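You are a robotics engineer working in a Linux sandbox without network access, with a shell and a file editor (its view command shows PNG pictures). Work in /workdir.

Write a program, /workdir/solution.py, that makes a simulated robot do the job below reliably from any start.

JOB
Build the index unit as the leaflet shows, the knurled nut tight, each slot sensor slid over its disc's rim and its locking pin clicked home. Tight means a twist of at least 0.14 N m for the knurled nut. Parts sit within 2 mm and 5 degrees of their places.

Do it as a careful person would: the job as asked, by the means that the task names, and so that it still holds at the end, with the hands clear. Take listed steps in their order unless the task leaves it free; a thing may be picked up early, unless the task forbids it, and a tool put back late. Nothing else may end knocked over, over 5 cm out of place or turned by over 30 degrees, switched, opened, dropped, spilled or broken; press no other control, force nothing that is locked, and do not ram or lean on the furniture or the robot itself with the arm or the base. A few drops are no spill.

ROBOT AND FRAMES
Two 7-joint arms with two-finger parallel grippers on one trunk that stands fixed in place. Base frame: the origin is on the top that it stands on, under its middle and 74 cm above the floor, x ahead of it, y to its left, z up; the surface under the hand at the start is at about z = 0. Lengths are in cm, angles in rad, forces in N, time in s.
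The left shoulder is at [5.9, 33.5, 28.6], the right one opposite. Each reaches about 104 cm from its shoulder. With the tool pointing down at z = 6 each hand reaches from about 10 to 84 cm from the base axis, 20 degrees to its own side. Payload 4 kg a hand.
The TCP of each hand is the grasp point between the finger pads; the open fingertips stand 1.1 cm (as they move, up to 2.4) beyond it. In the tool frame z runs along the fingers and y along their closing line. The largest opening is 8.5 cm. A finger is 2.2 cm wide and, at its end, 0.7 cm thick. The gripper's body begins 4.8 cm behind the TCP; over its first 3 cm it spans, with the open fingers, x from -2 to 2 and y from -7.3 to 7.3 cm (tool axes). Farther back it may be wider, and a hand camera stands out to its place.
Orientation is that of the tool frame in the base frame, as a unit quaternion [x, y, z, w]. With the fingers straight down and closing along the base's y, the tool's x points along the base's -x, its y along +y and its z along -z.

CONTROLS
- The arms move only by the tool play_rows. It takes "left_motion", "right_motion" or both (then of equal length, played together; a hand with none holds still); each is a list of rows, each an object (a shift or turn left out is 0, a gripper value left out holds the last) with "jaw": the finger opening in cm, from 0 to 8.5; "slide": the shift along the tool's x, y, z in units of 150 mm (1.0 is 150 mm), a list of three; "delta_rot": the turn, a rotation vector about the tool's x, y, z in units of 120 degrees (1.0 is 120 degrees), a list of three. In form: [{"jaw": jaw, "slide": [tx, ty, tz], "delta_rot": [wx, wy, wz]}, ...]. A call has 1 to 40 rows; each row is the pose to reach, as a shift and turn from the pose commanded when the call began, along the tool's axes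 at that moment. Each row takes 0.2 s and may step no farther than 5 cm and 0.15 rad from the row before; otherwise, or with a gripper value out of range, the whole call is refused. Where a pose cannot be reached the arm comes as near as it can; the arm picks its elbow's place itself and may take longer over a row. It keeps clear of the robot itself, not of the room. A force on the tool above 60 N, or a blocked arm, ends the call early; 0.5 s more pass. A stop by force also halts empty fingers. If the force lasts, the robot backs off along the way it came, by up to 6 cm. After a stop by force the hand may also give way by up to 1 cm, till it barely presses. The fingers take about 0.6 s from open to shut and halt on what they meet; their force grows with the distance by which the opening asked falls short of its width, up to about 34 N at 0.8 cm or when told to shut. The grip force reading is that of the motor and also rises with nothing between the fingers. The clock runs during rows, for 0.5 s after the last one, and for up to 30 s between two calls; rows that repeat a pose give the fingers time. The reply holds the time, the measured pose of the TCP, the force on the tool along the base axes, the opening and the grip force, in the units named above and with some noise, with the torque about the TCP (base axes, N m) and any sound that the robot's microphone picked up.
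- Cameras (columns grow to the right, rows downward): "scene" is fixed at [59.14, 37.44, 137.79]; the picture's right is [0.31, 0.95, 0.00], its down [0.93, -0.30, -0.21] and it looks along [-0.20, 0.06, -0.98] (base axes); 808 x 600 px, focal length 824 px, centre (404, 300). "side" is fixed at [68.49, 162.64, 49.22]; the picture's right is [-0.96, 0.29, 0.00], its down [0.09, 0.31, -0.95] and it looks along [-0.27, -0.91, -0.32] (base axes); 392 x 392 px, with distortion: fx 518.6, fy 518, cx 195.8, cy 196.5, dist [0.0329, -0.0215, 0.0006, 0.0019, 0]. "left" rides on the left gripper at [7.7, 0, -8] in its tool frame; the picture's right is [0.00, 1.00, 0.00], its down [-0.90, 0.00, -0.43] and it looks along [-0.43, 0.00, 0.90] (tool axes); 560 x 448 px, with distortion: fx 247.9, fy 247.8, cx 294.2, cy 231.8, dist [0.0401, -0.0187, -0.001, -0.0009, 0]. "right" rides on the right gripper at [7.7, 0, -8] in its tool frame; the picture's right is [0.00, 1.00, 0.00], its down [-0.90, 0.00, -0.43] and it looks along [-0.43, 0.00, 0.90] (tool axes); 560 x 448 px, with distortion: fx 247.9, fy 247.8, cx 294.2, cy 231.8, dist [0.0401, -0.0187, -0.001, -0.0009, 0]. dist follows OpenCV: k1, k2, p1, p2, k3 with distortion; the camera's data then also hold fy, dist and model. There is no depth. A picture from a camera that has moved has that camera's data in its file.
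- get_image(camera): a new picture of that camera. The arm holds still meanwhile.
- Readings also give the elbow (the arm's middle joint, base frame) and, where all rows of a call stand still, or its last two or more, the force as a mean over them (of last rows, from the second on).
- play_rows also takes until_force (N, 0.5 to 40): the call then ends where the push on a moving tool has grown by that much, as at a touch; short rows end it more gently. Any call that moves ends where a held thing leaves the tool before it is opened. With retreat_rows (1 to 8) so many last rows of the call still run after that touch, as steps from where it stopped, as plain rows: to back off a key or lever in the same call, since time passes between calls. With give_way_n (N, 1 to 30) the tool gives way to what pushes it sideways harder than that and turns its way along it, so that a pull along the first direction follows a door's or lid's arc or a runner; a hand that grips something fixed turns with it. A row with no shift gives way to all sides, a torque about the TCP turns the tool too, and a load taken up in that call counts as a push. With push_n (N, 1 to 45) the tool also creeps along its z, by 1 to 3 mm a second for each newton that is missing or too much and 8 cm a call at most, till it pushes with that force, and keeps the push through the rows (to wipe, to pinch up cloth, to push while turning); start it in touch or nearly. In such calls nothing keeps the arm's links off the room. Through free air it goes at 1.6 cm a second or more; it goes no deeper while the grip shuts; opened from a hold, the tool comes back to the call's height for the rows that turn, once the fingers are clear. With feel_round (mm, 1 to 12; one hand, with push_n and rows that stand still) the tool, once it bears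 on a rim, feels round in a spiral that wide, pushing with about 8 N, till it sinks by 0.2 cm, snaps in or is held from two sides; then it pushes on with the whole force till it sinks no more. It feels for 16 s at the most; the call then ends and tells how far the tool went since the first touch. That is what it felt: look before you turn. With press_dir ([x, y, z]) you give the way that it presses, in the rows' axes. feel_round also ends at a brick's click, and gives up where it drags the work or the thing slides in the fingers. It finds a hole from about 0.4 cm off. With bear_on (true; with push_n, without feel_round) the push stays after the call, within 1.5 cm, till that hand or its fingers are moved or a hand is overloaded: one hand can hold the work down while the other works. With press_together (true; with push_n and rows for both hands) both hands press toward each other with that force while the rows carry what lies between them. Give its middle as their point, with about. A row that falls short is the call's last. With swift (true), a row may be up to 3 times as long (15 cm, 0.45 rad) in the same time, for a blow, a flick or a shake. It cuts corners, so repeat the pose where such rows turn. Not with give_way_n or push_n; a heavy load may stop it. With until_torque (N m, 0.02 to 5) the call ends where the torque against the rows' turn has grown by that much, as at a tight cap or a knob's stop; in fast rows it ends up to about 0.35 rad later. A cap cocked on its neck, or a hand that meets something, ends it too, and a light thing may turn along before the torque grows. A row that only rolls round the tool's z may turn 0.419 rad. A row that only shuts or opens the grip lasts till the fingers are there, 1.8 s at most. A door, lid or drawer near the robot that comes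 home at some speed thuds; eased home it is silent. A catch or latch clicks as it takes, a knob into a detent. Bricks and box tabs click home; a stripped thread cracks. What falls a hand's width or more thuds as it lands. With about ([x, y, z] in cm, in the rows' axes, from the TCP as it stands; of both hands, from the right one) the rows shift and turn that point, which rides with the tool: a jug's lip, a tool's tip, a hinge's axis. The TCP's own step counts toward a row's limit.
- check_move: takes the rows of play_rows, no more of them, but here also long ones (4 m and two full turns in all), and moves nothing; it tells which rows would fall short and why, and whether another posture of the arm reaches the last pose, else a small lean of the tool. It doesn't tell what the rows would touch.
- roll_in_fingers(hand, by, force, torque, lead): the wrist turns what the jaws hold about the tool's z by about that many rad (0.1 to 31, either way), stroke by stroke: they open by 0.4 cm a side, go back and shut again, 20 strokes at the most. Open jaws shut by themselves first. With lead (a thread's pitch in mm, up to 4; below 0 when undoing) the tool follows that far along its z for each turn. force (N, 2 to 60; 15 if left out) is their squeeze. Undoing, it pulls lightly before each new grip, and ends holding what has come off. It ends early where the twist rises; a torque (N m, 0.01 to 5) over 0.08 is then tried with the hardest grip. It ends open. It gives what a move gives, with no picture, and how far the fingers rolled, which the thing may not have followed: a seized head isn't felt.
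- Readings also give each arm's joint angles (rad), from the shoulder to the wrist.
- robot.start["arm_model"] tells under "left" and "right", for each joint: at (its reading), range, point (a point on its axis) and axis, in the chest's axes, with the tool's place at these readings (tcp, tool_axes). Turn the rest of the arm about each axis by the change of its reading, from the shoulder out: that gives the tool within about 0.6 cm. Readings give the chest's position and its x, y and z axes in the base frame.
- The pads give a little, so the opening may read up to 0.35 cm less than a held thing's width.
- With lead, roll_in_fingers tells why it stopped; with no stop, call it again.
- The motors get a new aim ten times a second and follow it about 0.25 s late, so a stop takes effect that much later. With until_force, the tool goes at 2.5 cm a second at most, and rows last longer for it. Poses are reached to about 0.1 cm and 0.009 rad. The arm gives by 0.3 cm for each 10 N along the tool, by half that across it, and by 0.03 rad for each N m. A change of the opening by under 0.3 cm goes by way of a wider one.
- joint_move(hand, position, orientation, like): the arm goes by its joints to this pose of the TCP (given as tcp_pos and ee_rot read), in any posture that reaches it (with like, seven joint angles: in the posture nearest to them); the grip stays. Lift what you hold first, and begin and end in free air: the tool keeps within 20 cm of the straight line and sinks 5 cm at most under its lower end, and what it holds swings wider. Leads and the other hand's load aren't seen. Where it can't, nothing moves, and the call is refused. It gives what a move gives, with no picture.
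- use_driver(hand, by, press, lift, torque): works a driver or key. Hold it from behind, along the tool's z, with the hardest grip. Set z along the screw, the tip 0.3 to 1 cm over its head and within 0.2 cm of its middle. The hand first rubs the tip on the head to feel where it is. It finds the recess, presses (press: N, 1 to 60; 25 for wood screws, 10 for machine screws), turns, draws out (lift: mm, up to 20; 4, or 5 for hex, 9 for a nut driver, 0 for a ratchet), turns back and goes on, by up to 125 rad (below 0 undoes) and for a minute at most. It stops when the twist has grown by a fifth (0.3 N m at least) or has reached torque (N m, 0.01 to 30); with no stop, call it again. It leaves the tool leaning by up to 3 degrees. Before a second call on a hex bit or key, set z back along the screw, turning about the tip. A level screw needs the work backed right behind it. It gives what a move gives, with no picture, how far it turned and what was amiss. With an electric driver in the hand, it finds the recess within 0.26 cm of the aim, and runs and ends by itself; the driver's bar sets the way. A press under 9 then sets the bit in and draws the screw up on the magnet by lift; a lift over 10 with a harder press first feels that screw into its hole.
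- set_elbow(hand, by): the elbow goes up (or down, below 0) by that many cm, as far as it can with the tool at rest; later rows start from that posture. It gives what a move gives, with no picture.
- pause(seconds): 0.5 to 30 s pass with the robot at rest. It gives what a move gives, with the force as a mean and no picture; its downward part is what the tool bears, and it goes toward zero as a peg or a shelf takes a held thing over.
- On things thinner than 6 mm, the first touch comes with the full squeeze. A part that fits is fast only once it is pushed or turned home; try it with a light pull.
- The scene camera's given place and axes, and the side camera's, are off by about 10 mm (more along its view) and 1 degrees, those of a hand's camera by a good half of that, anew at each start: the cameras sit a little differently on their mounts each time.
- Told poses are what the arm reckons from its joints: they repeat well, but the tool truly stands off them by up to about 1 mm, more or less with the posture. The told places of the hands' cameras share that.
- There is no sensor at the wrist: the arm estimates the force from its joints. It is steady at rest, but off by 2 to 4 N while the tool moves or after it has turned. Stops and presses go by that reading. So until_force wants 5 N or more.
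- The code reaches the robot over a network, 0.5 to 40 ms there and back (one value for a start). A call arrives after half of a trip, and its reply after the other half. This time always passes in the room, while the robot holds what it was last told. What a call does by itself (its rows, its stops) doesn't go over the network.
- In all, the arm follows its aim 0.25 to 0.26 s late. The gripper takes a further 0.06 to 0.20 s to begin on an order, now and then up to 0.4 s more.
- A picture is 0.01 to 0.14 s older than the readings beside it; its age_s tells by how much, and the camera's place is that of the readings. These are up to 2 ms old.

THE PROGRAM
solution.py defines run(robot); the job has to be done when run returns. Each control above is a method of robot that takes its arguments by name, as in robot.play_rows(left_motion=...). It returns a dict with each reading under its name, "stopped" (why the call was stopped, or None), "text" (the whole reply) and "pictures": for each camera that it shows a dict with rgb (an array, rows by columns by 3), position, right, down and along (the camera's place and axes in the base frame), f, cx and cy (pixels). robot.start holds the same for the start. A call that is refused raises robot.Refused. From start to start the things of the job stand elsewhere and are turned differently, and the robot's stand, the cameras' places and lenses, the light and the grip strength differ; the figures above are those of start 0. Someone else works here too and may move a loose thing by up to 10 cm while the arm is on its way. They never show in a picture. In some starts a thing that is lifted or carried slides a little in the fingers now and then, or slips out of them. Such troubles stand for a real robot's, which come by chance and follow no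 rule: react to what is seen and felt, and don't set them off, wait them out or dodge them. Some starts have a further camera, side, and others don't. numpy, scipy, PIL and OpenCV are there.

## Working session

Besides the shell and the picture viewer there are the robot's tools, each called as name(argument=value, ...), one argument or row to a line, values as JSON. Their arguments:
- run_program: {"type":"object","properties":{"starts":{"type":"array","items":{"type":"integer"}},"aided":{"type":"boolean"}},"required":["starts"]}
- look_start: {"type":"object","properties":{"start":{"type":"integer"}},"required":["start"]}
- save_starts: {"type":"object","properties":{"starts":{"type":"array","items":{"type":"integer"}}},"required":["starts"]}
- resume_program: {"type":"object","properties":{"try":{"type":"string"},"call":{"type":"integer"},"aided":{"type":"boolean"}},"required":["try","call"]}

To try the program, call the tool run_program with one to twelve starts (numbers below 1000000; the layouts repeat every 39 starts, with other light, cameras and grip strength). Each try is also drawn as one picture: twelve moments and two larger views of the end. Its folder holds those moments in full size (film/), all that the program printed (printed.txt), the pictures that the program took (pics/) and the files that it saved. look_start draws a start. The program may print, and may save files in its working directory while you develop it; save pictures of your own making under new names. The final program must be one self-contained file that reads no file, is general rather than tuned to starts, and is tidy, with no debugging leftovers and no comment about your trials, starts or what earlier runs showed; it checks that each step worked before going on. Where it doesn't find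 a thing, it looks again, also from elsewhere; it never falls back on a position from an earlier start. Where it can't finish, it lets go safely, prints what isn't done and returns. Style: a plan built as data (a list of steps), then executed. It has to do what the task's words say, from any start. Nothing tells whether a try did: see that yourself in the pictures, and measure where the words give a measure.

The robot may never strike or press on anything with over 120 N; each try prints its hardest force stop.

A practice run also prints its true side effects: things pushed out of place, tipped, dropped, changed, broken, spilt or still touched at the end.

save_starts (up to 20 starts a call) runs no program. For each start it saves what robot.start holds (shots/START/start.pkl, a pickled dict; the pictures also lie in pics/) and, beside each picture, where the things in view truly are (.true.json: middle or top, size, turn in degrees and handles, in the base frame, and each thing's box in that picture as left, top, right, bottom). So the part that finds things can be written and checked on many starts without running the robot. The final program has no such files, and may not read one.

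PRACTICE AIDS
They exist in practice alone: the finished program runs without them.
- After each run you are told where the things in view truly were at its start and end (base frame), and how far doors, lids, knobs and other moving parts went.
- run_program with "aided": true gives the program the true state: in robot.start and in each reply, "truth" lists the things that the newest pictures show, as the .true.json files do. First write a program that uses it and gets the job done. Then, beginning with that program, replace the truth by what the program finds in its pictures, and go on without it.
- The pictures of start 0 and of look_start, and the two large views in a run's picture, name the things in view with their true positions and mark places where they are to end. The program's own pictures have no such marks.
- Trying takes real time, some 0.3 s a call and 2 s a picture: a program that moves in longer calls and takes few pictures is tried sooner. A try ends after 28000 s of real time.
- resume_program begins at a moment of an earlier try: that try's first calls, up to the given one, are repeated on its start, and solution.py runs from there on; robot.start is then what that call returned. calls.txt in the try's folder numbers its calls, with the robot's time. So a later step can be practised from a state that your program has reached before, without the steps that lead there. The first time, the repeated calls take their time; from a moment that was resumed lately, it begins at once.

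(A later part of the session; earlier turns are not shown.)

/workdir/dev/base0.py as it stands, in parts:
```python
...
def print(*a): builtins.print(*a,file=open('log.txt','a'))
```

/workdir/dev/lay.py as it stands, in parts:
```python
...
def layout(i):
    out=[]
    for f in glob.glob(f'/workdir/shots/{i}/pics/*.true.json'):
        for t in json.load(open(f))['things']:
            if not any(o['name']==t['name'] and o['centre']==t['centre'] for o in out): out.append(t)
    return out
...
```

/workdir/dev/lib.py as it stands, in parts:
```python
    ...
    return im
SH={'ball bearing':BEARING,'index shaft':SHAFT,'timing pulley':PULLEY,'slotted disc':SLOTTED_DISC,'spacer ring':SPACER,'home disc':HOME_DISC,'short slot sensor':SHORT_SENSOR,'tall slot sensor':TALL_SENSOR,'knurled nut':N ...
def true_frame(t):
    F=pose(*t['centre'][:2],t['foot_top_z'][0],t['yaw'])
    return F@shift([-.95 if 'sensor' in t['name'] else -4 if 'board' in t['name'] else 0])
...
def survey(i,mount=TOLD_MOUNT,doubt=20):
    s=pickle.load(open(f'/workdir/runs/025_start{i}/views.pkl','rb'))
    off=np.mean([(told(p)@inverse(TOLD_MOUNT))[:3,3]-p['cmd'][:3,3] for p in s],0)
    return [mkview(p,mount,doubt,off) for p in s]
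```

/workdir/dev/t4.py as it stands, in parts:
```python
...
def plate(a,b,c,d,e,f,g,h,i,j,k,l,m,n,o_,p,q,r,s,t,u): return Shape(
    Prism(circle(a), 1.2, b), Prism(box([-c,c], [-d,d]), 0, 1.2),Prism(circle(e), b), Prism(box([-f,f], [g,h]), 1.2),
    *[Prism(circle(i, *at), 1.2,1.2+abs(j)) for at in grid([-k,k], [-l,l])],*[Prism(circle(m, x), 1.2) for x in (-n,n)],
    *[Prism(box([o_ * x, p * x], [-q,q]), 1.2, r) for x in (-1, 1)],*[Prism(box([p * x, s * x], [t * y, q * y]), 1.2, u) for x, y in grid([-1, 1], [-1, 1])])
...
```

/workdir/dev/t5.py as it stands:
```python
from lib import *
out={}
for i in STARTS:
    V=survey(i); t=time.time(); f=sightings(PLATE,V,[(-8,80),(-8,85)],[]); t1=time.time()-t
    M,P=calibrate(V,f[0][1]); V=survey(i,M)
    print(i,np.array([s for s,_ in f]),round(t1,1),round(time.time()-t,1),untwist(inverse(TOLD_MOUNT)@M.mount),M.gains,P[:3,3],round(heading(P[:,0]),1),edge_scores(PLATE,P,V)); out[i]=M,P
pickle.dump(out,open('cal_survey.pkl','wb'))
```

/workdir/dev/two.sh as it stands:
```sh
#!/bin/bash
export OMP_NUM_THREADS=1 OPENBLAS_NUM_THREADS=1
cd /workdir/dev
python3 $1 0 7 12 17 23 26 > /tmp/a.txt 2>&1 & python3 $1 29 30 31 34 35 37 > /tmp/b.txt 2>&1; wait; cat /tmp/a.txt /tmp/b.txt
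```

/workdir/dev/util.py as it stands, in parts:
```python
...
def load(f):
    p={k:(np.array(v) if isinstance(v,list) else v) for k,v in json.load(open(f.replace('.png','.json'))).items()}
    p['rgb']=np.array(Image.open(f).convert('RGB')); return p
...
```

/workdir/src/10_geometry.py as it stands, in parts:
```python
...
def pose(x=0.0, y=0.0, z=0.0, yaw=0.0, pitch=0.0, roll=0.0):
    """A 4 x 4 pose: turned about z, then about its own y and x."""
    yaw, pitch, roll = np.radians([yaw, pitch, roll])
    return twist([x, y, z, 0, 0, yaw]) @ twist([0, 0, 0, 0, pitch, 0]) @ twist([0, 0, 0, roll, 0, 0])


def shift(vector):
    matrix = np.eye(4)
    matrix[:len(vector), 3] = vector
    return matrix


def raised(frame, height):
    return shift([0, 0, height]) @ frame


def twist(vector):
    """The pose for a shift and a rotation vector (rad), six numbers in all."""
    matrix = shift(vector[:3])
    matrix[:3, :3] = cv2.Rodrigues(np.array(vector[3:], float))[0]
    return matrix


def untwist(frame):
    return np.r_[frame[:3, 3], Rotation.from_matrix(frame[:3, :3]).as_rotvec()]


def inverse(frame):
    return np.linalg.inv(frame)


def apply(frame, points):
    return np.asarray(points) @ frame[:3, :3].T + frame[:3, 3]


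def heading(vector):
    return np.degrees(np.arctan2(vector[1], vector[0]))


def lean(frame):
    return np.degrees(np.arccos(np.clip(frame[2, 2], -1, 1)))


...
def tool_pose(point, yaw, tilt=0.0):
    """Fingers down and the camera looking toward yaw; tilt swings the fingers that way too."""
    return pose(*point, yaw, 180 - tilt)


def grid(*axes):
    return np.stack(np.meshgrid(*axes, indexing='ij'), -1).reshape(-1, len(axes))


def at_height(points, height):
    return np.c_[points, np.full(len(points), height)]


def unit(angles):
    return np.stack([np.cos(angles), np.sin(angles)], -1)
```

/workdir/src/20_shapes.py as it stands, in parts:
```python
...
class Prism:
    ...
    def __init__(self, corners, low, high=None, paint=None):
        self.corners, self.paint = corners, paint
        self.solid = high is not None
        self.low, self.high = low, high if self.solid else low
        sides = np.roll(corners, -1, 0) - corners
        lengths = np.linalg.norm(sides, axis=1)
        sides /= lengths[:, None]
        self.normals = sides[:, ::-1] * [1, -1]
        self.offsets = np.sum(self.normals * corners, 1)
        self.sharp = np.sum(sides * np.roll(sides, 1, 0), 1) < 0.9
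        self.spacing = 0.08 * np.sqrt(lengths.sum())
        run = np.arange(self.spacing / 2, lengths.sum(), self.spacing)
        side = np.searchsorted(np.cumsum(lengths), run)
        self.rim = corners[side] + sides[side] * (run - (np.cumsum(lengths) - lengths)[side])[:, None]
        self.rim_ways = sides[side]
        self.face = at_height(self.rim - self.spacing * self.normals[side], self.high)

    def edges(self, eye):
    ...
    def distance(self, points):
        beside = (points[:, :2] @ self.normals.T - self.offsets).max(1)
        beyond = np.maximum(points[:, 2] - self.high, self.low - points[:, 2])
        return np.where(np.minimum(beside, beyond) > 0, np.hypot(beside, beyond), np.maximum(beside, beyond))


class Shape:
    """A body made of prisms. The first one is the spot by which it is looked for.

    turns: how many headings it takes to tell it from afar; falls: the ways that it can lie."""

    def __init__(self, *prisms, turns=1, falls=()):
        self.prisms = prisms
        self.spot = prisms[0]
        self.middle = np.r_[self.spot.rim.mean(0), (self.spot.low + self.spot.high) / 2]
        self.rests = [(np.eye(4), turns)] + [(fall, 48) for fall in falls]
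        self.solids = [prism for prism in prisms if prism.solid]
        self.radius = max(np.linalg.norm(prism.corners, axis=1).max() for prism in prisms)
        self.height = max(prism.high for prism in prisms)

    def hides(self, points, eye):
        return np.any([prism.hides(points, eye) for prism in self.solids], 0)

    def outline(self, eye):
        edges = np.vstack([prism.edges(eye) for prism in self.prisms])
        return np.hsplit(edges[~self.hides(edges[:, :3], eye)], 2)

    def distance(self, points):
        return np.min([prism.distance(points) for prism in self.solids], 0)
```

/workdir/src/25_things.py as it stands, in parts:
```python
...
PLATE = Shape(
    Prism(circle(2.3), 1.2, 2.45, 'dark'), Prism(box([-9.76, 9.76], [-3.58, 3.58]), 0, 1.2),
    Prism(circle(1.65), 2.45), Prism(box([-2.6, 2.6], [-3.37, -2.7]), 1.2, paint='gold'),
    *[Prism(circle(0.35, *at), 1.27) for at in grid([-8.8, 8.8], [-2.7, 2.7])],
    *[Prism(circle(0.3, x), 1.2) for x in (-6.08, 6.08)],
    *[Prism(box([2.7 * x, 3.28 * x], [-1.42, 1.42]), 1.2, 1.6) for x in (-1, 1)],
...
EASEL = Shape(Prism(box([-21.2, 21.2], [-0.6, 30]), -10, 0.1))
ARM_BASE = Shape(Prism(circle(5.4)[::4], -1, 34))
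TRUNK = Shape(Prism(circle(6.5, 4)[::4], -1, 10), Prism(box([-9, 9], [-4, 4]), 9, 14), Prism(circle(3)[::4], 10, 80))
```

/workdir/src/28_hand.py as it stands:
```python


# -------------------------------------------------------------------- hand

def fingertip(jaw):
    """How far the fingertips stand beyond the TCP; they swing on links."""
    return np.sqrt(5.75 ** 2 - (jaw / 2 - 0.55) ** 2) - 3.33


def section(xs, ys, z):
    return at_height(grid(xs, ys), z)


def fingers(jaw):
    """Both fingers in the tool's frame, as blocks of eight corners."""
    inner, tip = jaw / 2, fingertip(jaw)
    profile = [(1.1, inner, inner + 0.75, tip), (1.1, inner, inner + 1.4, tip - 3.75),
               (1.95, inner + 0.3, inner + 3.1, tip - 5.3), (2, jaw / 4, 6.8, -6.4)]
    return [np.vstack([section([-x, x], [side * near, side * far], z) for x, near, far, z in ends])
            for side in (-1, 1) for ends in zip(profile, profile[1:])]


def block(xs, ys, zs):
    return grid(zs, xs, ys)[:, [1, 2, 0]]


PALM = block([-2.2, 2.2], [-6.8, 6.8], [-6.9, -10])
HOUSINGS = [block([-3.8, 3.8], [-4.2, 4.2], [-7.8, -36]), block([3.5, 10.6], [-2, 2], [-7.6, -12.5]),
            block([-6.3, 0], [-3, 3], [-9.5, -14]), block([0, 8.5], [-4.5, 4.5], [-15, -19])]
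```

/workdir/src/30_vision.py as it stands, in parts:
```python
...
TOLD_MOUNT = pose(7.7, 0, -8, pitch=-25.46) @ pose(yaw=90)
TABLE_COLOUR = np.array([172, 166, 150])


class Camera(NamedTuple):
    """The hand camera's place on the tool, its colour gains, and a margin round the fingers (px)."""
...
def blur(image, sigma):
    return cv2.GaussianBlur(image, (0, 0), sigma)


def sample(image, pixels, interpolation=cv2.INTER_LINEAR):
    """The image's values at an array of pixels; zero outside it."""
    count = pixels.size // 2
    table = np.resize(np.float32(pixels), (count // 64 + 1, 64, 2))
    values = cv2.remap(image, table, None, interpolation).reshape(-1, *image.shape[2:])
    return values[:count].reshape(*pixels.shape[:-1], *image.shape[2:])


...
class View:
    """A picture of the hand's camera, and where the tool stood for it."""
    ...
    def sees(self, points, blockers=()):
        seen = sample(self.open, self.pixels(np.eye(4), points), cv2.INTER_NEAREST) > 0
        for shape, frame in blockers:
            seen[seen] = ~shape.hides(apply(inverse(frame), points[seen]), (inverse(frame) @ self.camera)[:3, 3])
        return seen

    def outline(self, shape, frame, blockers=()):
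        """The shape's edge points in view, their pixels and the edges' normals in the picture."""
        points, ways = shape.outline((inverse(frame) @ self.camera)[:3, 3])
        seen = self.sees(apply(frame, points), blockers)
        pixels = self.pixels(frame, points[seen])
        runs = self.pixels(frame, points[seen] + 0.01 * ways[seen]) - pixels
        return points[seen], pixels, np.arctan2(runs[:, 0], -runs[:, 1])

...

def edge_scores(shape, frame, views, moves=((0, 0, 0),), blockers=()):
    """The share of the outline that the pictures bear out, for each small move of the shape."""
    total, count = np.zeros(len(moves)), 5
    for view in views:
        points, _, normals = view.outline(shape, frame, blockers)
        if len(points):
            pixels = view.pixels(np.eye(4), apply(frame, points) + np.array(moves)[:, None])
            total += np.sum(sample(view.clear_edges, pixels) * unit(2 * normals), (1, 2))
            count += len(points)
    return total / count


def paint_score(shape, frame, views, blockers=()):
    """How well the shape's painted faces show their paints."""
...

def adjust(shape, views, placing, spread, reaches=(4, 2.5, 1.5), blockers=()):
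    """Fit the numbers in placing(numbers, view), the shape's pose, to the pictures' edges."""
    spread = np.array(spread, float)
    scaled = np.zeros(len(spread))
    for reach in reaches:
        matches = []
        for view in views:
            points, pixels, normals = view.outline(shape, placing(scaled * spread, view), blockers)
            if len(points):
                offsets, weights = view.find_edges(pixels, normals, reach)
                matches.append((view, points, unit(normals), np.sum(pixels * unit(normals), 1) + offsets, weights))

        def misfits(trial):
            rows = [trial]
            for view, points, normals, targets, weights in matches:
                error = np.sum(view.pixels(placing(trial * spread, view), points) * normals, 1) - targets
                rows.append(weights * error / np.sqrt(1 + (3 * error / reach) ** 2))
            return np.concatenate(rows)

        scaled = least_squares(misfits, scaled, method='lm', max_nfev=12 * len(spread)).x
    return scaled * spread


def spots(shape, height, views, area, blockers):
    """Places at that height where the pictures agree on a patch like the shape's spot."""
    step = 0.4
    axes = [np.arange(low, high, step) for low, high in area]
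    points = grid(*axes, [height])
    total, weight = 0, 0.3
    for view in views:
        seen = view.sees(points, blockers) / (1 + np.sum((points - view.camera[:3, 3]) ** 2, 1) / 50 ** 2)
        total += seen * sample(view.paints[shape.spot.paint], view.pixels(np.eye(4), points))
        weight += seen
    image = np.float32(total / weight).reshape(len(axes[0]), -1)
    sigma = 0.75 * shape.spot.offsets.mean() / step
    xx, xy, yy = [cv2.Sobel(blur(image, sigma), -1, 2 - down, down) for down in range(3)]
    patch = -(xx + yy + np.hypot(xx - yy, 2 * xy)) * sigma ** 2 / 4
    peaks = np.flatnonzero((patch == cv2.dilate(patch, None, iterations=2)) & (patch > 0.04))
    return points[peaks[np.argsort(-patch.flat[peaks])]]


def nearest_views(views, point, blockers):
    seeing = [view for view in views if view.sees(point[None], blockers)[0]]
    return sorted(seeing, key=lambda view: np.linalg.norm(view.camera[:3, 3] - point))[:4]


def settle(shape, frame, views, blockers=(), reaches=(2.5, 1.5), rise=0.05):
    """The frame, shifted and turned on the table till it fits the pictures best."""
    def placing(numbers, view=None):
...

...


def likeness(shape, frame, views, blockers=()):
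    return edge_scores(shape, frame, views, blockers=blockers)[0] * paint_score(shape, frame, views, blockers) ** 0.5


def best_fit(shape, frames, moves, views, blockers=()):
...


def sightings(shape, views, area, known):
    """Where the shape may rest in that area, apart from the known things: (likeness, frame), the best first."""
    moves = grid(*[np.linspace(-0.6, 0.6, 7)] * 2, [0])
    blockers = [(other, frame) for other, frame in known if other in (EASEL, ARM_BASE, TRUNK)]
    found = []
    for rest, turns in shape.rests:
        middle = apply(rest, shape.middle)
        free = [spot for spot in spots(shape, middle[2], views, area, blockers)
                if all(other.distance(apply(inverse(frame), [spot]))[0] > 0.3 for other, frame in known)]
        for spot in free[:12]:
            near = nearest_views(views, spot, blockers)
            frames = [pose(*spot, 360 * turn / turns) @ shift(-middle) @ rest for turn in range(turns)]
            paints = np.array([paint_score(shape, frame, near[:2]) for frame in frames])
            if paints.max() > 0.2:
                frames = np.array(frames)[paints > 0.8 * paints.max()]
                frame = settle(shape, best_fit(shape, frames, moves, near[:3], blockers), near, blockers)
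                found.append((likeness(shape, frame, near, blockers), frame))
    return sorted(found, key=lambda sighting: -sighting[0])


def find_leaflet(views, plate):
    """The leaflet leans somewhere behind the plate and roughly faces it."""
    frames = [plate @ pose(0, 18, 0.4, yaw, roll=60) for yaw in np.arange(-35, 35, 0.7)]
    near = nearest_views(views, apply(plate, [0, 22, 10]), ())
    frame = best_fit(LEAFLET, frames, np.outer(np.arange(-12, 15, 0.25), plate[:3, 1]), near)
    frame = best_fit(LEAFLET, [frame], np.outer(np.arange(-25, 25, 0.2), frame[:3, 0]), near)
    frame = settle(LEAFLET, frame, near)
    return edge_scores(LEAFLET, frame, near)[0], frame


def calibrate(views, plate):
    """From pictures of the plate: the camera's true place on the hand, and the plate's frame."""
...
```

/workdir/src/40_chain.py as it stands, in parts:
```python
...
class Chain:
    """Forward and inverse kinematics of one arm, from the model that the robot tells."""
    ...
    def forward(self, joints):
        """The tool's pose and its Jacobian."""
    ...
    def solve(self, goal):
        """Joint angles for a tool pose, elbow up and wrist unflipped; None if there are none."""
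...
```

View /workdir/pics/a.png

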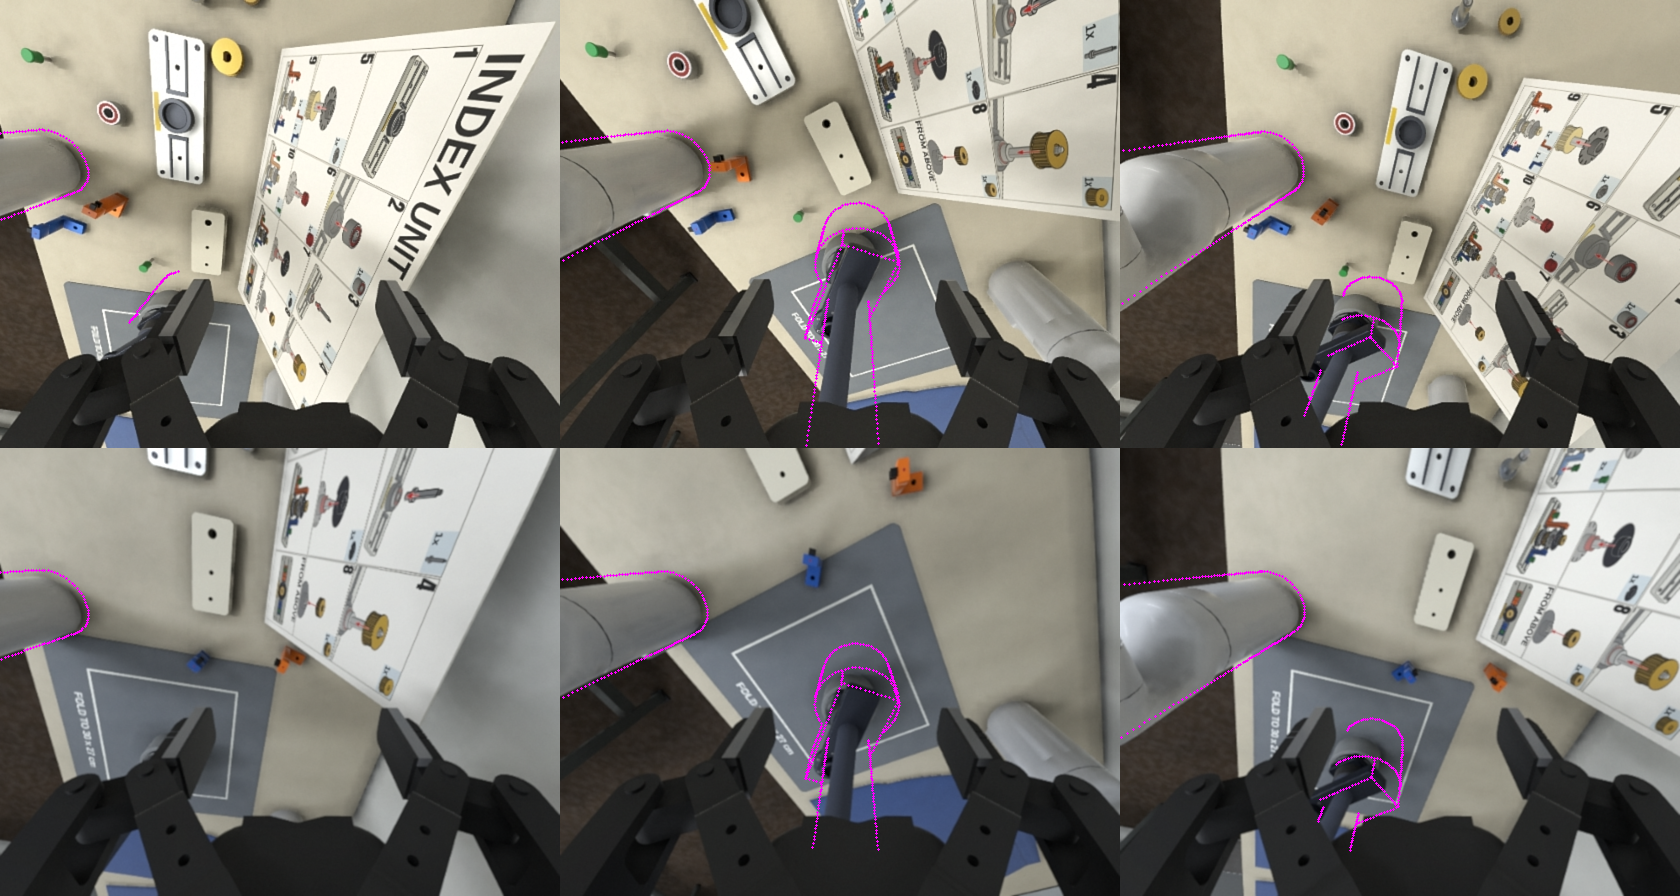

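```bash
cd /workdir && sed -i 's/circle(6.5, 4)/circle(6.5, 0.5)/' src/25_things.py && cd dev && cat > t11.py <<'EOF'
from lib import *
cal=pickle.load(open('cal_survey.pkl','rb')); ims=[]
for i,name in ((12,'index shaft'),(17,'index shaft'),(23,'index shaft'),(7,'home disc')):
    M,P=cal[i]; V=survey(i,M,8); S=SH[name]; F=true_frame([t for t in layout(i) if t['name']==name][0]); E=find_leaflet(V,P)[1]
    B=[(EASEL,E),(ARM_BASE,pose(5.9,33.3)),(TRUNK,pose())]
    sp=spots(S,S.middle[2],V,[(-8,80),(-8,85)],B); d=np.linalg.norm(sp[:,:2]-F[:2,3],axis=1); near=nearest_views(V,apply(F,S.middle),B)
    print(i,F[:2,3],len(sp),d.argmin(),d.min(),len(near),likeness(S,F,near,B),likeness(S,settle(S,F,near,B),near,B))
for i in (30,31,34):
    V=survey(i); f=sightings(PLATE,V,[(-8,80),(-8,85)],[]); plate=f[0][1]; print(i,f[0][0],plate[:3,3],heading(plate[:,0]))
    moves = grid(*[np.linspace(-2.5, 2.5, 25)] * 2, [0])
    for k,view in enumerate(V):
        if view.sees(apply(plate,grid([-2,2],[-2,2],[1.2]))).all():
            frame = best_fit(PLATE, [plate @ pose(z=z, yaw=yaw) for z, yaw in grid([-1, 0, 1], [-2, 0, 2])], moves, [view])
            frame = settle(PLATE, frame, [view], rise=1); print('   ',k,frame[:3,3],round(heading(frame[:,0]),1),edge_scores(PLATE,frame,[view]))
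EOF
python3 t11.py
```

```text
12 [43.6 32.1] 101 15 0.6403124237432829 4 0.29231410168413574 0.30614808635565566
17 [ 2.7 24.9] 106 49 0.7071067811865351 4 0.40312150197085217 0.512956366006199
23 [13.  27.9] 104 22 0.7280109889280251 4 0.23593602292060575 0.24731127717027646
7 [30.2 49.1] 31 0 0.6708203932499432 4 0.40254933099860735 0.419484855757711
30 0.13386350086733462 [43.611 40.804 -0.022] -120.30612447280124
    1 [44.044 40.253 -1.133] -122.8 [0.341]
    2 [44.409 40.052 -1.159] -123.9 [0.432]
    7 [43.784 40.348 -1.185] -123.1 [0.331]
    8 [40.925 42.002 -0.724] -122.9 [0.335]
31 0.17044818052018756 [50.559 46.592  0.032] -149.5750351501141
    0 [50.926 45.58  -1.053] -149.9 [0.376]
    1 [50.801 46.126 -0.167] -147.2 [0.362]
    7 [51.013 46.362 -0.198] -147.2 [0.393]
34 0.41301231134567795 [49.878 47.488 -0.07 ] -138.8340337446378
    0 [49.246 47.373 -0.2  ] -135.8 [0.695]
    1 [49.783 47.664 -0.148] -135.8 [0.812]
    7 [50.016 47.479 -0.389] -135.8 [0.782]
```

```bash
cd /workdir && python3 - <<'EOF'
s=open('src/30_vision.py').read()
a=s.index('def edge_scores'); b=s.index('def adjust')
s=s[:a]+'''def edge_scores(shape, frame, views, moves=STAY, blockers=()):
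    """The share of the outline that the pictures bear out, for each small move of the shape."""
    total, count = np.zeros(len(moves)), 5
    for view in views:
        points, _, normals = view.outline(shape, frame, blockers)
        pixels = view.pixels(np.eye(4), apply(frame, points) + moves[:, None])
        total += np.sum(sample(view.clear_edges, pixels) * unit(2 * normals), (1, 2))
        count += len(points)
    return total / count


def paint_scores(shape, frame, views, moves=STAY, blockers=()):
    """How well the shape's painted faces show their paints, for each small move of the shape."""
    product = 1
    for prism in shape.painted:
        total, count, face = np.zeros(len(moves)), 1, apply(frame, prism.face)
        for view in views:
            seen = face[view.sees(face, blockers)]
            total += sample(view.paints[prism.paint], view.pixels(np.eye(4), seen + moves[:, None])).sum(1)
            count += len(seen)
        product *= total / count
    return product ** (1 / len(shape.painted))


'''+s[b:]
s=s.replace("TABLE_COLOUR = np.array([172, 166, 150])\n","TABLE_COLOUR = np.array([172, 166, 150])\nSTAY = np.zeros((1, 3))\n")
s=s.replace("edge_scores(shape, frame, views, blockers=blockers)[0] * paint_score(shape, frame, views, blockers) ** 0.5","(edge_scores(shape, frame, views, STAY, blockers) * paint_scores(shape, frame, views, STAY, blockers) ** 0.5)[0]")
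a=s.index('def spots'); b=s.index('def nearest_views')
s=s[:a]+'''def paint_from_above(paint, points, views, blockers):
    total, weight = 0, 0.3
    for view in views:
        seen = view.sees(points, blockers) / (1 + np.sum((points - view.camera[:3, 3]) ** 2, 1) / 50 ** 2)
        total += seen * sample(view.paints[paint], view.pixels(np.eye(4), points))
        weight += seen
    return np.float32(total / weight)


def spots(prisms, rest, views, area, blockers):
    """Places where the pictures agree on round patches like these prisms, the clearest first."""
    step = 0.4
    axes = [np.arange(low, high, step) for low, high in area]
    layers = [grid(*axes, apply(rest, prism.middle)[2:]) for prism in prisms]
    image = np.min([paint_from_above(prisms[0].paint, layer, views, blockers) for layer in layers], 0)
    sigma = 0.75 * prisms[0].offsets.mean() / step
    image = blur(image.reshape(len(axes[0]), -1), sigma)
    xx, xy, yy = [cv2.Sobel(image, -1, 2 - down, down) for down in range(3)]
    patch = -(xx + yy + 0.7 * np.hypot(xx - yy, 2 * xy)) * sigma ** 2 / 4
    peaks = np.flatnonzero((patch == cv2.dilate(patch, None, iterations=2)) & (patch > 0.05))
    return layers[0][peaks[np.argsort(-patch.flat[peaks])]]


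'''+s[b:]
a=s.index('def sightings'); b=s.index('def find_leaflet')
s=s[:a]+'''def sightings(shape, views, area, known):
    """Where the shape may rest in that area, apart from the known things: (likeness, frame), the best first."""
    moves = grid(*[np.linspace(-0.8, 0.8, 9)] * 2, [0])
    blockers = [(other, frame) for other, frame in known if other in (EASEL, ARM_BASE, TRUNK)]
    found = []
    for rest, turns in shape.rests:
        free = [spot for spot in spots(shape.painted[:1 if turns > 1 else None], rest, views, area, blockers)
                if all(other.distance(apply(inverse(frame), [spot]))[0] > 0.3 for other, frame in known)]
        for spot in free[:8 if turns > 1 else 24]:
            near = nearest_views(views, spot, blockers)
            about_spot = shift(-apply(rest, shape.painted[0].middle)) @ rest
            frames = np.array([pose(*spot, 360 * turn / turns) @ about_spot for turn in range(turns)])
            paints = np.array([paint_scores(shape, frame, near[:3], moves[::2]).max() for frame in frames])
            if paints.max() > 0.15:
                frame = best_fit(shape, frames[paints > 0.75 * paints.max()], moves, near[:3], blockers)
                frame = settle(shape, frame, near, blockers)
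                found.append((likeness(shape, frame, near, blockers) * (0.7 if lean(rest) else 1), frame))
    return sorted(found, key=lambda sighting: -sighting[0])


'''+s[b:]
open('src/30_vision.py','w').write(s)
s=open('src/20_shapes.py').read()
s=s.replace('''        self.spot = prisms[0]
        self.middle = np.r_[self.spot.rim.mean(0), (self.spot.low + self.spot.high) / 2]
''','''        self.painted = [prism for prism in prisms if prism.paint]
''').replace("The first one is the spot by which it is looked for.","It is looked for by the first painted one.")
s=s.replace("        self.face = at_height(self.rim - self.spacing * self.normals[side], self.high)\n","""        self.middle = np.r_[self.rim.mean(0), (self.low + self.high) / 2]
        self.face = at_height(self.rim - self.spacing * self.normals[side], max(self.middle[2], self.high - 0.3))
""")
open('src/20_shapes.py','w').write(s)
EOF
cd dev; OMP_NUM_THREADS=1 python3 t5.py;  ./two.sh t7.py
```

```text
0 [0.512 0.   ] 1.2 2.8 [-0.392  0.338 -0.024 -0.003 -0.006  0.005] [1.154 1.194 1.136] [46.6   43.766 -0.095] -135.1 [0.752]
7 [0.42  0.024 0.015] 2.2 4.1 [-0.027 -0.042 -1.322 -0.004 -0.003 -0.003] [0.972 0.991 1.042] [28.941 26.102  0.022] -135.1 [0.792]
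12 [0.58] 1.1 2.5 [ 0.686  0.176 -0.02  -0.007  0.002  0.005] [1.082 1.099 1.087] [43.123 40.254  0.166] -135.0 [0.788]
17 [0.464 0.043 0.   ] 2.3 4.3 [-0.99   0.193  0.506 -0.003 -0.003 -0.002] [1.178 1.212 1.24 ] [28.956 26.219  0.21 ] -135.0 [0.802]
23 [0.501 0.002] 1.2 2.8 [ 0.232  0.807  0.265 -0.01  -0.001 -0.   ] [1.154 1.129 1.056] [43.063 40.226  0.11 ] -134.9 [0.782]
26 [0.476 0.008] 1.6 3.5 [-0.08  -0.491 -0.488 -0.     0.     0.005] [1.154 1.153 1.136] [36.004 33.209 -0.201] -135.1 [0.778]
29 [0.475 0.044 0.   ] 2.6 4.2 [ 0.463 -0.036  0.155 -0.009  0.012 -0.006] [1.103 1.092 1.103] [36.055 33.215  0.161] -135.0 [0.79]
30 [0.223 0.021] 1.3 2.8 [-0.234  1.012 -1.204 -0.01   0.    -0.   ] [1.068 1.057 1.049] [43.083 40.009 -0.035] -135.2 [0.756]
31 [0.671 0.027] 1.1 2.2 [-0.026  0.054  0.24   0.001 -0.002  0.003] [1.132 1.054 0.974] [49.952 47.214  0.223] -135.2 [0.71]
34 [0.546 0.025 0.002 0.   ] 1.7 2.9 [-0.423  0.599  0.162 -0.003  0.009 -0.005] [0.989 0.997 0.977] [50.019 46.925 -0.134] -135.4 [0.733]
35 [0.414 0.057] 2.1 3.9 [-0.051  0.157  1.421 -0.004  0.     0.017] [0.935 1.012 1.042] [35.97  33.212  0.115] -135.1 [0.759]
37 [0.733] 1.2 3.3 [ 0.065 -0.127  0.267 -0.005 -0.005  0.004] [1.174 1.145 1.111] [35.98  33.013  0.319] -135.5 [0.75]
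0 leaf 0.57 e0.2 1s shaft 0.75/0.17 tall 0.60/0.03 short 0.51/0.03 timin 0.85/0.15 knurl 0.78/0.06 ball 0.65/0.32 space 0.83/0.02 locki 0.75/0.04 locki 0.70/0.04 home 0.44/0.10 slott 0.30/0.06 index 0.38/0.16 [(0.38, 37, 58, 0), (0.16, 38, 15, 0), (0.16, 43, 20, 0), (0.16, 51, 29, 0)] 24s
7 leaf 0.54 e0.3 1s shaft 0.76/0.27 tall 0.55/0.06 short 0.52/0.11 timin 0.87/0.16 knurl 0.81/0.02 ball 0.80/0.37 space 0.86/0.00 locki 0.73/0.10 locki 0.66/0.10 home 0.39/0.10 slott 0.34/0.06 index 0.36/0.21 [(0.36, 41, 34, 0), (0.21, 18, -2, 0), (0.17, 29, 8, 0), (0.17, 21, 0, 0)] 24s
12 leaf 0.67 e0.2 1s shaft 0.78/0.20 tall 0.61/0.11 short 0.45/0.04 timin 0.86/0.18 knurl 0.81/0.06 ball 0.80/0.31 space 0.87/0.01 locki 0.71/0.00 locki 0.66/0.00 home 0.53/0.09 slott 0.28/0.07 index 0.31/0.31 [(0.31, 43, 32, 0), (0.31, 48, 24, 0), (0.15, 65, 45, 0), (0.14, 63, 43, 0)] 27s
17 leaf 0.64 e0.2 1s shaft 0.79/0.21 tall 0.57/0.02 short 0.46/0.07 timin 0.88/0.16 knurl 0.86/0.04 ball 0.85/0.33 space 0.86/0.00 locki 0.71/0.09 locki 0.54/0.09 home 0.49/0.07 slott 0.23/0.07 index 0.52/0.19 [(0.52, 2, 24, 0), (0.19, 30, 6, 0), (0.15, 52, 26, 0), (0.15, 39, 14, 0)] 28s
23 leaf 0.60 e0.2 1s shaft 0.77/0.19 tall 0.62/0.06 short 0.53/0.04 timin 0.86/0.17 knurl 0.79/0.07 ball 0.85/0.31 space 0.74/0.03 locki 0.71/0.05 locki 0.68/0.05 home 0.49/0.09 slott 0.38/0.08 index 0.28/0.24 [(0.28, 12, 27, 0), (0.24, 48, 23, 0), (0.19, 46, 21, 0), (0.19, 44, 18, 0)] 27s
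26 leaf 0.52 e0.6 1s shaft 0.75/0.19 tall 0.64/0.07 short 0.56/0.05 timin 0.88/0.14 knurl 0.66/0.08 ball 0.75/0.24 space 0.78/0.03 locki 0.68/0.10 locki 0.53/0.10 home 0.44/0.10 slott 0.32/0.12 index 0.42/0.18 [(0.42, 24, 41, 0), (0.18, 45, 23, 0), (0.17, 30, 34, 96), (0.16, 52, 32, 0)] 26s
29 leaf 0.65 e0.2 1s shaft 0.74/0.29 tall 0.52/0.07 short 0.44/0.06 timin 0.85/0.16 knurl 0.80/0.05 ball 0.83/0.34 space 0.84/0.00 locki 0.66/0.06 locki 0.65/0.06 home 0.41/0.10 slott 0.31/0.04 index 0.44/0.24 [(0.44, 27, 48, 0), (0.24, 48, 23, 0), (0.19, 50, 26, 0), (0.18, 64, 38, 0)] 23s
30 leaf 0.54 e0.3 1s shaft 0.71/0.25 tall 0.51/0.10 short 0.39/0.00 timin 0.87/0.10 knurl 0.71/0.05 ball 0.71/0.36 space 0.82/0.03 locki 0.64/0.12 locki 0.42/0.12 home 0.49/0.10 slott 0.27/0.06 index 0.29/0.24 [(0.29, 45, 30, 0), (0.25, 45, 30, 0), (0.24, 35, 9, 0), (0.16, 34, 11, 0)] 21s
31 leaf 0.69 e0.3 1s shaft 0.61/0.20 tall 0.58/0.08 short 0.47/0.11 timin 0.83/0.12 knurl 0.82/0.06 ball 0.72/0.35 space 0.81/0.00 locki 0.66/0.05 locki 0.19/0.05 home 0.50/0.12 slott 0.24/0.06 index 0.37/0.30 [(0.37, 18, 40, 0), (0.3, 68, 47, 0), (0.15, 67, 48, 0), (0.14, -1, 22, 96)] 27s
34 leaf 0.62 e0.7 1s shaft 0.69/0.16 tall 0.62/0.04 short 0.51/0.04 timin 0.84/0.16 e0.6! knurl 0.68/0.06 ball 0.66/0.32 space 0.83/0.00 e0.5! locki 0.65/0.01 locki 0.63/0.01 home 0.49/0.11 e0.5! slott 0.32/0.06 e0.6! index 0.37/0.22 e0.5! [(0.37, 36, 43, 0), (0.22, 4, 29, 96), (0.15, 75, 50, 0), (0.14, 45, 23, 0)] 25s
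35 leaf 0.62 e0.1 1s shaft 0.68/0.29 tall 0.56/0.10 short 0.45/0.13 timin 0.78/0.18 knurl 0.80/0.05 ball 0.77/0.32 space 0.85/0.05 locki 0.67/0.03 locki 0.18/0.03 home 0.40/0.10 slott 0.27/0.06 index 0.43/0.21 [(0.43, 29, 40, 0), (0.21, 50, 23, 0), (0.19, 46, 19, 0), (0.18, 34, 10, 0)] 25s
37 leaf 0.61 e0.2 1s shaft 0.64/0.23 tall 0.54/0.06 short 0.44/0.08 timin 0.77/0.13 knurl 0.67/0.07 ball 0.68/0.34 space 0.79/0.04 locki 0.56/0.06 locki 0.56/0.06 home 0.41/0.10 slott 0.28/0.06 index 0.30/0.23 [(0.3, 22, 25, 0), (0.23, 49, 26, 0), (0.16, 38, 73, 96), (0.15, 25, 10, 0)] 30s
```

```bash
cd /workdir && df -h . | tail -1; du -sh runs; ls runs/025_start0 runs/025_start0/pics | head -40; cat runs/025_start0/calls.txt | head -5
python3 - <<'EOF'
import pickle
s=pickle.load(open('/workdir/shots/7/start.pkl','rb'))
print(s['arm_model']['left']['range'])
for i in range(0,39,3):
    s=pickle.load(open(f'/workdir/shots/{i}/start.pkl','rb')); print(i,s['left_tcp_pos'],s['left_ee_rot'],s['left_joint angles'],s['right_tcp_pos'])
EOF
```

```text
/dev/vda        252G  2.0G   80G   3% /
382M	runs
runs/025_start0:
calls.txt
film
film.png
pics
printed.txt
solution.py
views.pkl

runs/025_start0/pics:
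000_left.json
000_left.png
000_right.json
000_right.png
000_scene.json
000_scene.png
000_side.json
000_side.png
005_left.json
005_left.png
007_left.json
007_left.png
009_left.json
009_left.png
012_left.json
012_left.png
014_left.json
014_left.png
016_left.json
016_left.png
019_left.json
019_left.png
021_left.json
021_left.png
024_left.json
024_left.png
1 1.3 s play_rows
2 4.0 s joint_move
3 7.2 s joint_move
4 7.2 s get_image
5 9.3 s joint_move
[[-3.05433, 3.05433], [-2.19911, 2.19911], [-3.05433, 3.05433], [0.03491, 2.53073], [-3.05433, 3.05433], [-2.04204, 2.04204], [-3.05433, 3.05433]]
0 [46.98, 57.06, 26.55] [0.001, 1.0, 0.0, 0.0] [-0.204, 0.45, 0.508, 1.457, -0.222, 1.292, -2.409] [37.16, 5.75, 25.54]
3 [43.77, 55.62, 33.82] [0.0, 1.0, 0.0, 0.0] [-0.14, 0.332, 0.583, 1.4, -0.182, 1.464, -2.424] [37.34, 4.45, 27.78]
6 [43.27, 45.4, 30.78] [0.0, 1.0, 0.001, 0.001] [0.531, 0.335, 1.166, 1.644, -0.312, 1.37, -2.463] [37.52, 2.81, 26.5]
9 [40.91, 57.75, 28.99] [-0.001, 1.0, 0.001, 0.0] [-0.342, 0.309, 0.377, 1.56, -0.115, 1.293, -2.41] [37.48, 3.41, 32.83]
12 [41.85, 61.41, 25.95] [0.001, 1.0, 0.001, -0.001] [-0.511, 0.394, 0.234, 1.525, -0.091, 1.234, -2.384] [37.56, 1.45, 35.29]
15 [46.45, 49.88, 31.64] [0.001, 1.0, 0.0, 0.001] [0.106, 0.356, 0.731, 1.47, -0.239, 1.407, -2.508] [37.61, 1.47, 34.83]
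18 [41.15, 50.97, 33.02] [-0.001, 1.0, 0.0, 0.0] [-0.063, 0.213, 0.522, 1.566, -0.108, 1.393, -2.548] [37.56, 2.33, 26.29]
21 [39.79, 61.0, 35.34] [0.0, 1.0, 0.0, 0.0] [-0.407, 0.309, 0.414, 1.358, -0.124, 1.499, -2.33] [37.12, 6.21, 30.24]
24 [43.44, 53.02, 29.0] [0.0, 1.0, 0.001, 0.0] [-0.094, 0.314, 0.546, 1.576, -0.168, 1.299, -2.478] [37.48, 2.88, 33.72]
27 [40.94, 57.31, 31.31] [0.0, 1.0, -0.001, -0.001] [-0.276, 0.295, 0.461, 1.511, -0.133, 1.368, -2.396] [37.62, 0.76, 33.63]
30 [38.54, 45.19, 33.25] [0.001, 1.0, -0.001, 0.0] [0.03, 0.089, 0.438, 1.689, -0.04, 1.372, -2.726] [37.32, 4.74, 31.82]
33 [45.31, 58.7, 29.74] [-0.001, 1.0, 0.0, 0.0] [-0.291, 0.41, 0.443, 1.401, -0.176, 1.37, -2.403] [37.49, 2.96, 28.75]
36 [47.72, 54.48, 29.61] [-0.001, 1.0, -0.001, 0.001] [-0.065, 0.433, 0.646, 1.412, -0.262, 1.382, -2.429] [37.58, 0.47, 24.7]
```

```bash
cd /workdir && python3 - <<'EOF'
s=open('src/28_hand.py').read()
s+='''

@lru_cache
def hand_points(jaw):
    """Points that fill the hand, each with the distance that it is to keep from things."""
    filled = []
    for corners in fingers(jaw) + [PALM] + HOUSINGS:
        spacing = min(0.3 + 0.12 * (fingertip(jaw) - corners[:, 2].mean()), 2)
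        shares = [np.linspace([1, 0], [0, 1], int(size / spacing) + 2) for size in np.ptp(corners, axis=0)[[2, 0, 1]]]
        filled.append(np.einsum('ai,bj,ck,ijkd', *shares, corners.reshape(2, 2, 2, 3)).reshape(-1, 3))
    points = np.vstack(filled)
    return np.c_[points, np.minimum(0.03 + 0.08 * (fingertip(jaw) - points[:, 2]), 1.5)]
'''
open('src/28_hand.py','w').write(s)
s=open('src/10_geometry.py').read()
s="from functools import lru_cache\n"+s
s+='''

def turned(frame, centre, angle):
    """The frame after a turn about the upright line through centre."""
    return pose(*centre[:3], angle) @ shift(-centre[:3]) @ frame


def apart(frame, other):
    return np.linalg.norm(frame[:3, 3] - other[:3, 3])
'''
open('src/10_geometry.py','w').write(s)
s=open('src/20_shapes.py').read()
s=s.replace('''        self.radius = max(np.linalg.norm(prism.corners, axis=1).max() for prism in prisms)
        self.height = max(prism.high for prism in prisms)
''','''        self.points = np.vstack([at_height(prism.rim[::2], z) for prism in self.solids for z in (prism.low, prism.high)])
        self.height = self.points[:, 2].max()
''').replace('''        return np.min([prism.distance(points) for prism in self.solids], 0)
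''','''        """How far the points are from the body; beyond 3 cm, just that."""
        near = np.all((points > self.points.min(0) - 3) & (points < self.points.max(0) + 3), 1)
        distances = np.full(len(points), 3.0)
        distances[near] = np.min([prism.distance(points[near]) for prism in self.solids], 0)
        return distances
''')
open('src/20_shapes.py','w').write(s)
s=open('src/30_vision.py').read()
s=s.replace("[0] > 0.3 for other, frame in known)]","[0] > 0.8 for other, frame in known)]")
open('src/30_vision.py','w').write(s)
EOF
cat > src/50_arm.py <<'EOF'


# --------------------------------------------------------------------- arm

class Trouble(Exception):
    """Something did not go as planned."""


class Arm:
    """One arm. It keeps its aim, the pose last commanded, since rows count from there."""

    def __init__(self, robot, side):
        self.robot, self.side, self.chain = robot, side, Chain(robot.start, side)
        self.reply = robot.start
        self.aim = self.tool()

    def reading(self, name):
        return self.reply[f'{self.side}_{name}']

    def tool(self):
        return twist(np.r_[self.reading('tcp_pos'), Rotation.from_quat(self.reading('ee_rot')).as_rotvec()])

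    def jaw(self):
        return self.reading('gripper_width')

    def call(self, control, goal, **arguments):
        """Runs a control that is to end at goal; tells whether it ran to its end."""
        try:
            self.reply = control(**arguments)
        except self.robot.Refused as refusal:
            raise Trouble(f'a move was refused: {refusal}') from refusal
        short = any('out of reach' in key for key in self.reply)
        self.aim = self.tool() if short or self.reply['stopped'] else goal
        if short:
            raise Trouble('the arm fell short of a pose')
        return not self.reply['stopped']

    def play(self, poses, jaw=None, **stops):
        """Goes through the poses; tells whether it got to the last."""
        for first in range(0, len(poses), 20):
            part = poses[first:first + 20]
            steps = [untwist(inverse(self.aim) @ goal) for goal in part]
            rows = [dict(slide=list(step[:3] / 15), delta_rot=list(step[3:] / np.radians(120))) for step in steps]
            if jaw is not None:
                rows[0]['jaw'] = float(jaw)
            if not self.call(self.robot.play_rows, part[-1], **{f'{self.side}_motion': rows}, **stops):
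                return False
        return True

    def line(self, goal, pace=2.0, **options):
        step = untwist(inverse(self.aim) @ goal)
        count = int(max(np.linalg.norm(step[:3]) / pace, np.linalg.norm(step[3:]) / 0.1)) + 1
        return self.play([self.aim @ twist(step * (row + 1) / count) for row in range(count)], **options)

    def turn(self, centre, angle, sink=0.0, pace=8.0, **options):
        """Turns about the upright line through centre, sinking as a screw does."""
        shares = np.linspace(0, 1, int(abs(angle) / pace) + 2)[1:]
        return self.play([raised(turned(self.aim, centre, angle * s), -sink * s) for s in shares], **options)

    def grip(self, jaw):
        self.play([self.aim], jaw)

    def swing(self, joints, goal=None):
        goal = self.chain.forward(joints)[0] if goal is None else goal
        turn = Rotation.from_matrix(goal[:3, :3]).as_quat()
        return self.call(self.robot.joint_move, goal, hand=self.side, position=list(goal[:3, 3]),
                         orientation=list(turn), like=list(joints))

    def view(self, camera):
        picture = self.robot.get_image(camera=self.side)['pictures'][self.side]
        axes = Rotation.from_matrix(np.c_[picture['right'], picture['down'], picture['along']])
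        tool = twist(np.r_[self.reading('tcp_pos'), axes.as_rotvec()])
        tool[:3, :3] = tool[:3, :3] @ TOLD_MOUNT[:3, :3].T
        return View(picture, tool, self.jaw(), camera)
EOF
cat > src/60_bench.py <<'EOF'


# ------------------------------------------------------------------- bench

TABLE = [(-8, 80), (-8, 85)]
# Where the hand stands to look over the table: bearing and distance from its shoulder.
SURVEY = [(55, 48), (25, 48), (-5, 48), (-35, 40), (-70, 30), (-105, 27), (-30, 24), (15, 24), (55, 24)]
SURVEY_HEIGHT = 33
# Looks at the plate that calibrate the camera: yaw from the wrist's middle, tilt, sight, distance.
CALIBRATION = [(130, 0, 10, 24), (130, -30, 28, 19), (60, 25, 5, 19), (45, 0, 25, 18), (0, -30, 28, 19),
               (0, 25, 5, 19), (-45, 0, 0, 18), (-60, 25, 5, 19), (-130, -30, 28, 19), (-130, 0, 25, 18)]


class Bench:
    """What stands on the table, and how the working arm looks at it and gets round it."""

    def __init__(self, arm):
        self.arm, self.chain = arm, arm.chain
        self.camera = Camera()
        x, y, _ = arm.chain.shoulder
        self.things = {'left base': (ARM_BASE, pose(x, y)), 'right base': (ARM_BASE, pose(x, -y)),
                       'trunk': (TRUNK, pose())}
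        self.load = np.zeros((0, 4))

    def frame(self, name):
        return self.things[name][1]

    def others(self, name):
        return [thing for other, thing in self.things.items() if other != name]

    def easy_yaw(self, point):
        """The hand's yaw at that point with the wrist in the middle of its range."""
        return heading(self.chain.shoulder - point[:3])

    def crowding(self, tool, jaw, floor=0.0):
        """Zero where the hand and its load have ample room, infinite where they have none."""
        points, margins = np.hsplit(np.vstack([hand_points(round(jaw, 1)), self.load]), [3])
        gaps = [shape.distance(apply(inverse(frame) @ tool, points)) for shape, frame in self.things.values()]
        gaps = (np.array(gaps + [apply(tool, points)[:, 2] - floor]) - margins.T).min(1)
        return np.inf if gaps.min() < 0 else np.sum(np.maximum(1 - gaps, 0) ** 2)

    def strain(self, tool, jaw, heights=(0,)):
        """How awkward it is to hold the hand there and at those heights above; infinite if it can't be."""
        poses = [raised(tool, height) for height in heights]
        if not all(map(self.chain.spans, poses)):
            return np.inf
        crowding = max(self.crowding(goal, jaw) for goal in poses)
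        joints = None if np.isinf(crowding) or self.chain.solve(poses[-1]) is None else self.chain.solve(tool)
        return np.inf if joints is None else 3 * crowding + 0.05 * joints[6] ** 2

    def travel(self, goal):
        """Goes up, over and down to goal, as low as the way is free."""
        start, jaw = self.arm.aim, self.arm.jaw()
        for height in range(0, 50, 3):
            ends = [raised(end, max(0, height - end[2, 3])) for end in (start, goal)]
            first, last = map(self.chain.solve, ends)
            if first is None or last is None:
                continue
            way = np.linspace(first, last, int(np.abs((last - first) * [40, 40, 20, 30, 15, 15, 6]).max()) + 2)
            floor = 9 if apart(*ends) > 12 else 1
            if all(self.crowding(self.chain.forward(joints)[0], jaw, floor) < 0.5 for joints in way):
                stops = [(way[len(way) // 2], None)] * int(abs(last[0] - first[0]) > 1.3) + [(last, ends[1])]
                if not ((height <= start[2, 3] or self.arm.line(ends[0]))
                        and all(self.arm.swing(*stop) for stop in stops)
                        and (height <= goal[2, 3] or self.arm.line(goal))):
                    raise Trouble(f'the arm was stopped on its way: {self.arm.reply["stopped"]}')
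                return
        raise Trouble('there is no free way')

    def view(self):
        return self.arm.view(self.camera)

    def view_from(self, tool):
        self.travel(tool)
        return self.view()

    def vantage(self, point, yaw, tilt, sight, distance):
        """The tool's pose that has the point that far from the camera, sight degrees toward the fingers."""
        seen = shift(self.camera.mount[:3, 3]) @ pose(pitch=-sight) @ pose(z=distance)
        return tool_pose(point, self.easy_yaw(point) + yaw, tilt) @ shift(-seen[:3, 3])

    def can_stand(self, tool):
        return self.strain(tool, self.arm.jaw()) < 1.2

    def view_over(self, point, distance):
        """A picture from about straight above the point."""
        for extra, tilt, yaw in grid([0, 3, 7, 12], [0, 12, -20, 25, -35], [0, 40, -40, 80, -80, 120, -120, 145, -145]):
            tool = self.vantage(point, yaw, tilt, np.clip(5 - tilt, -5, 30), distance + extra)
            if self.can_stand(tool):
                return self.view_from(tool)
        raise Trouble('there is no room to look')

    def survey(self):
        views = []
        for bearing, distance in SURVEY:
            place = apply(pose(*self.chain.shoulder[:2], SURVEY_HEIGHT, bearing), [distance, 0, 0])
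            views.append(self.view_from(tool_pose(place, bearing - 90)))
        return views

    def learn(self, views, plate, survey):
        """Calibrates on these views of the plate, then finds the leaflet; gives the survey, corrected."""
        self.camera, plate = calibrate(views, plate)
        survey = [View(view.picture, view.tool, view.jaw, self.camera) for view in survey]
        score, leaflet = find_leaflet(survey, plate)
        if score < 0.3:
            raise Trouble('the leaflet was not made out')
        self.things.update(plate=(PLATE, plate), leaflet=(EASEL, leaflet))
        return survey

    def get_bearings(self, parts):
        """Finds the plate, calibrates the camera on it and notes where all else stands."""
        survey = self.survey()
        found = sightings(PLATE, survey, TABLE, self.others('plate'))
        if not found or found[0][0] < 0.12:
            raise Trouble('the plate was not found')
        self.learn(survey, found[0][1], survey)
        tools = [self.vantage(self.frame('plate')[:3, 3], *look) for look in CALIBRATION]
        close = [self.view_from(tool) for tool in tools if self.can_stand(tool)]
        survey = self.learn(close + survey, self.frame('plate'), survey)
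        for name, shape in [('board', BOARD)] + [(part.name, part.shape) for part in parts]:
            self.things.pop(name, None)
            for _, frame in sightings(shape, survey, TABLE, self.others(name))[:1]:
                self.things[name] = shape, frame
EOF
```

```text
(no output)
```

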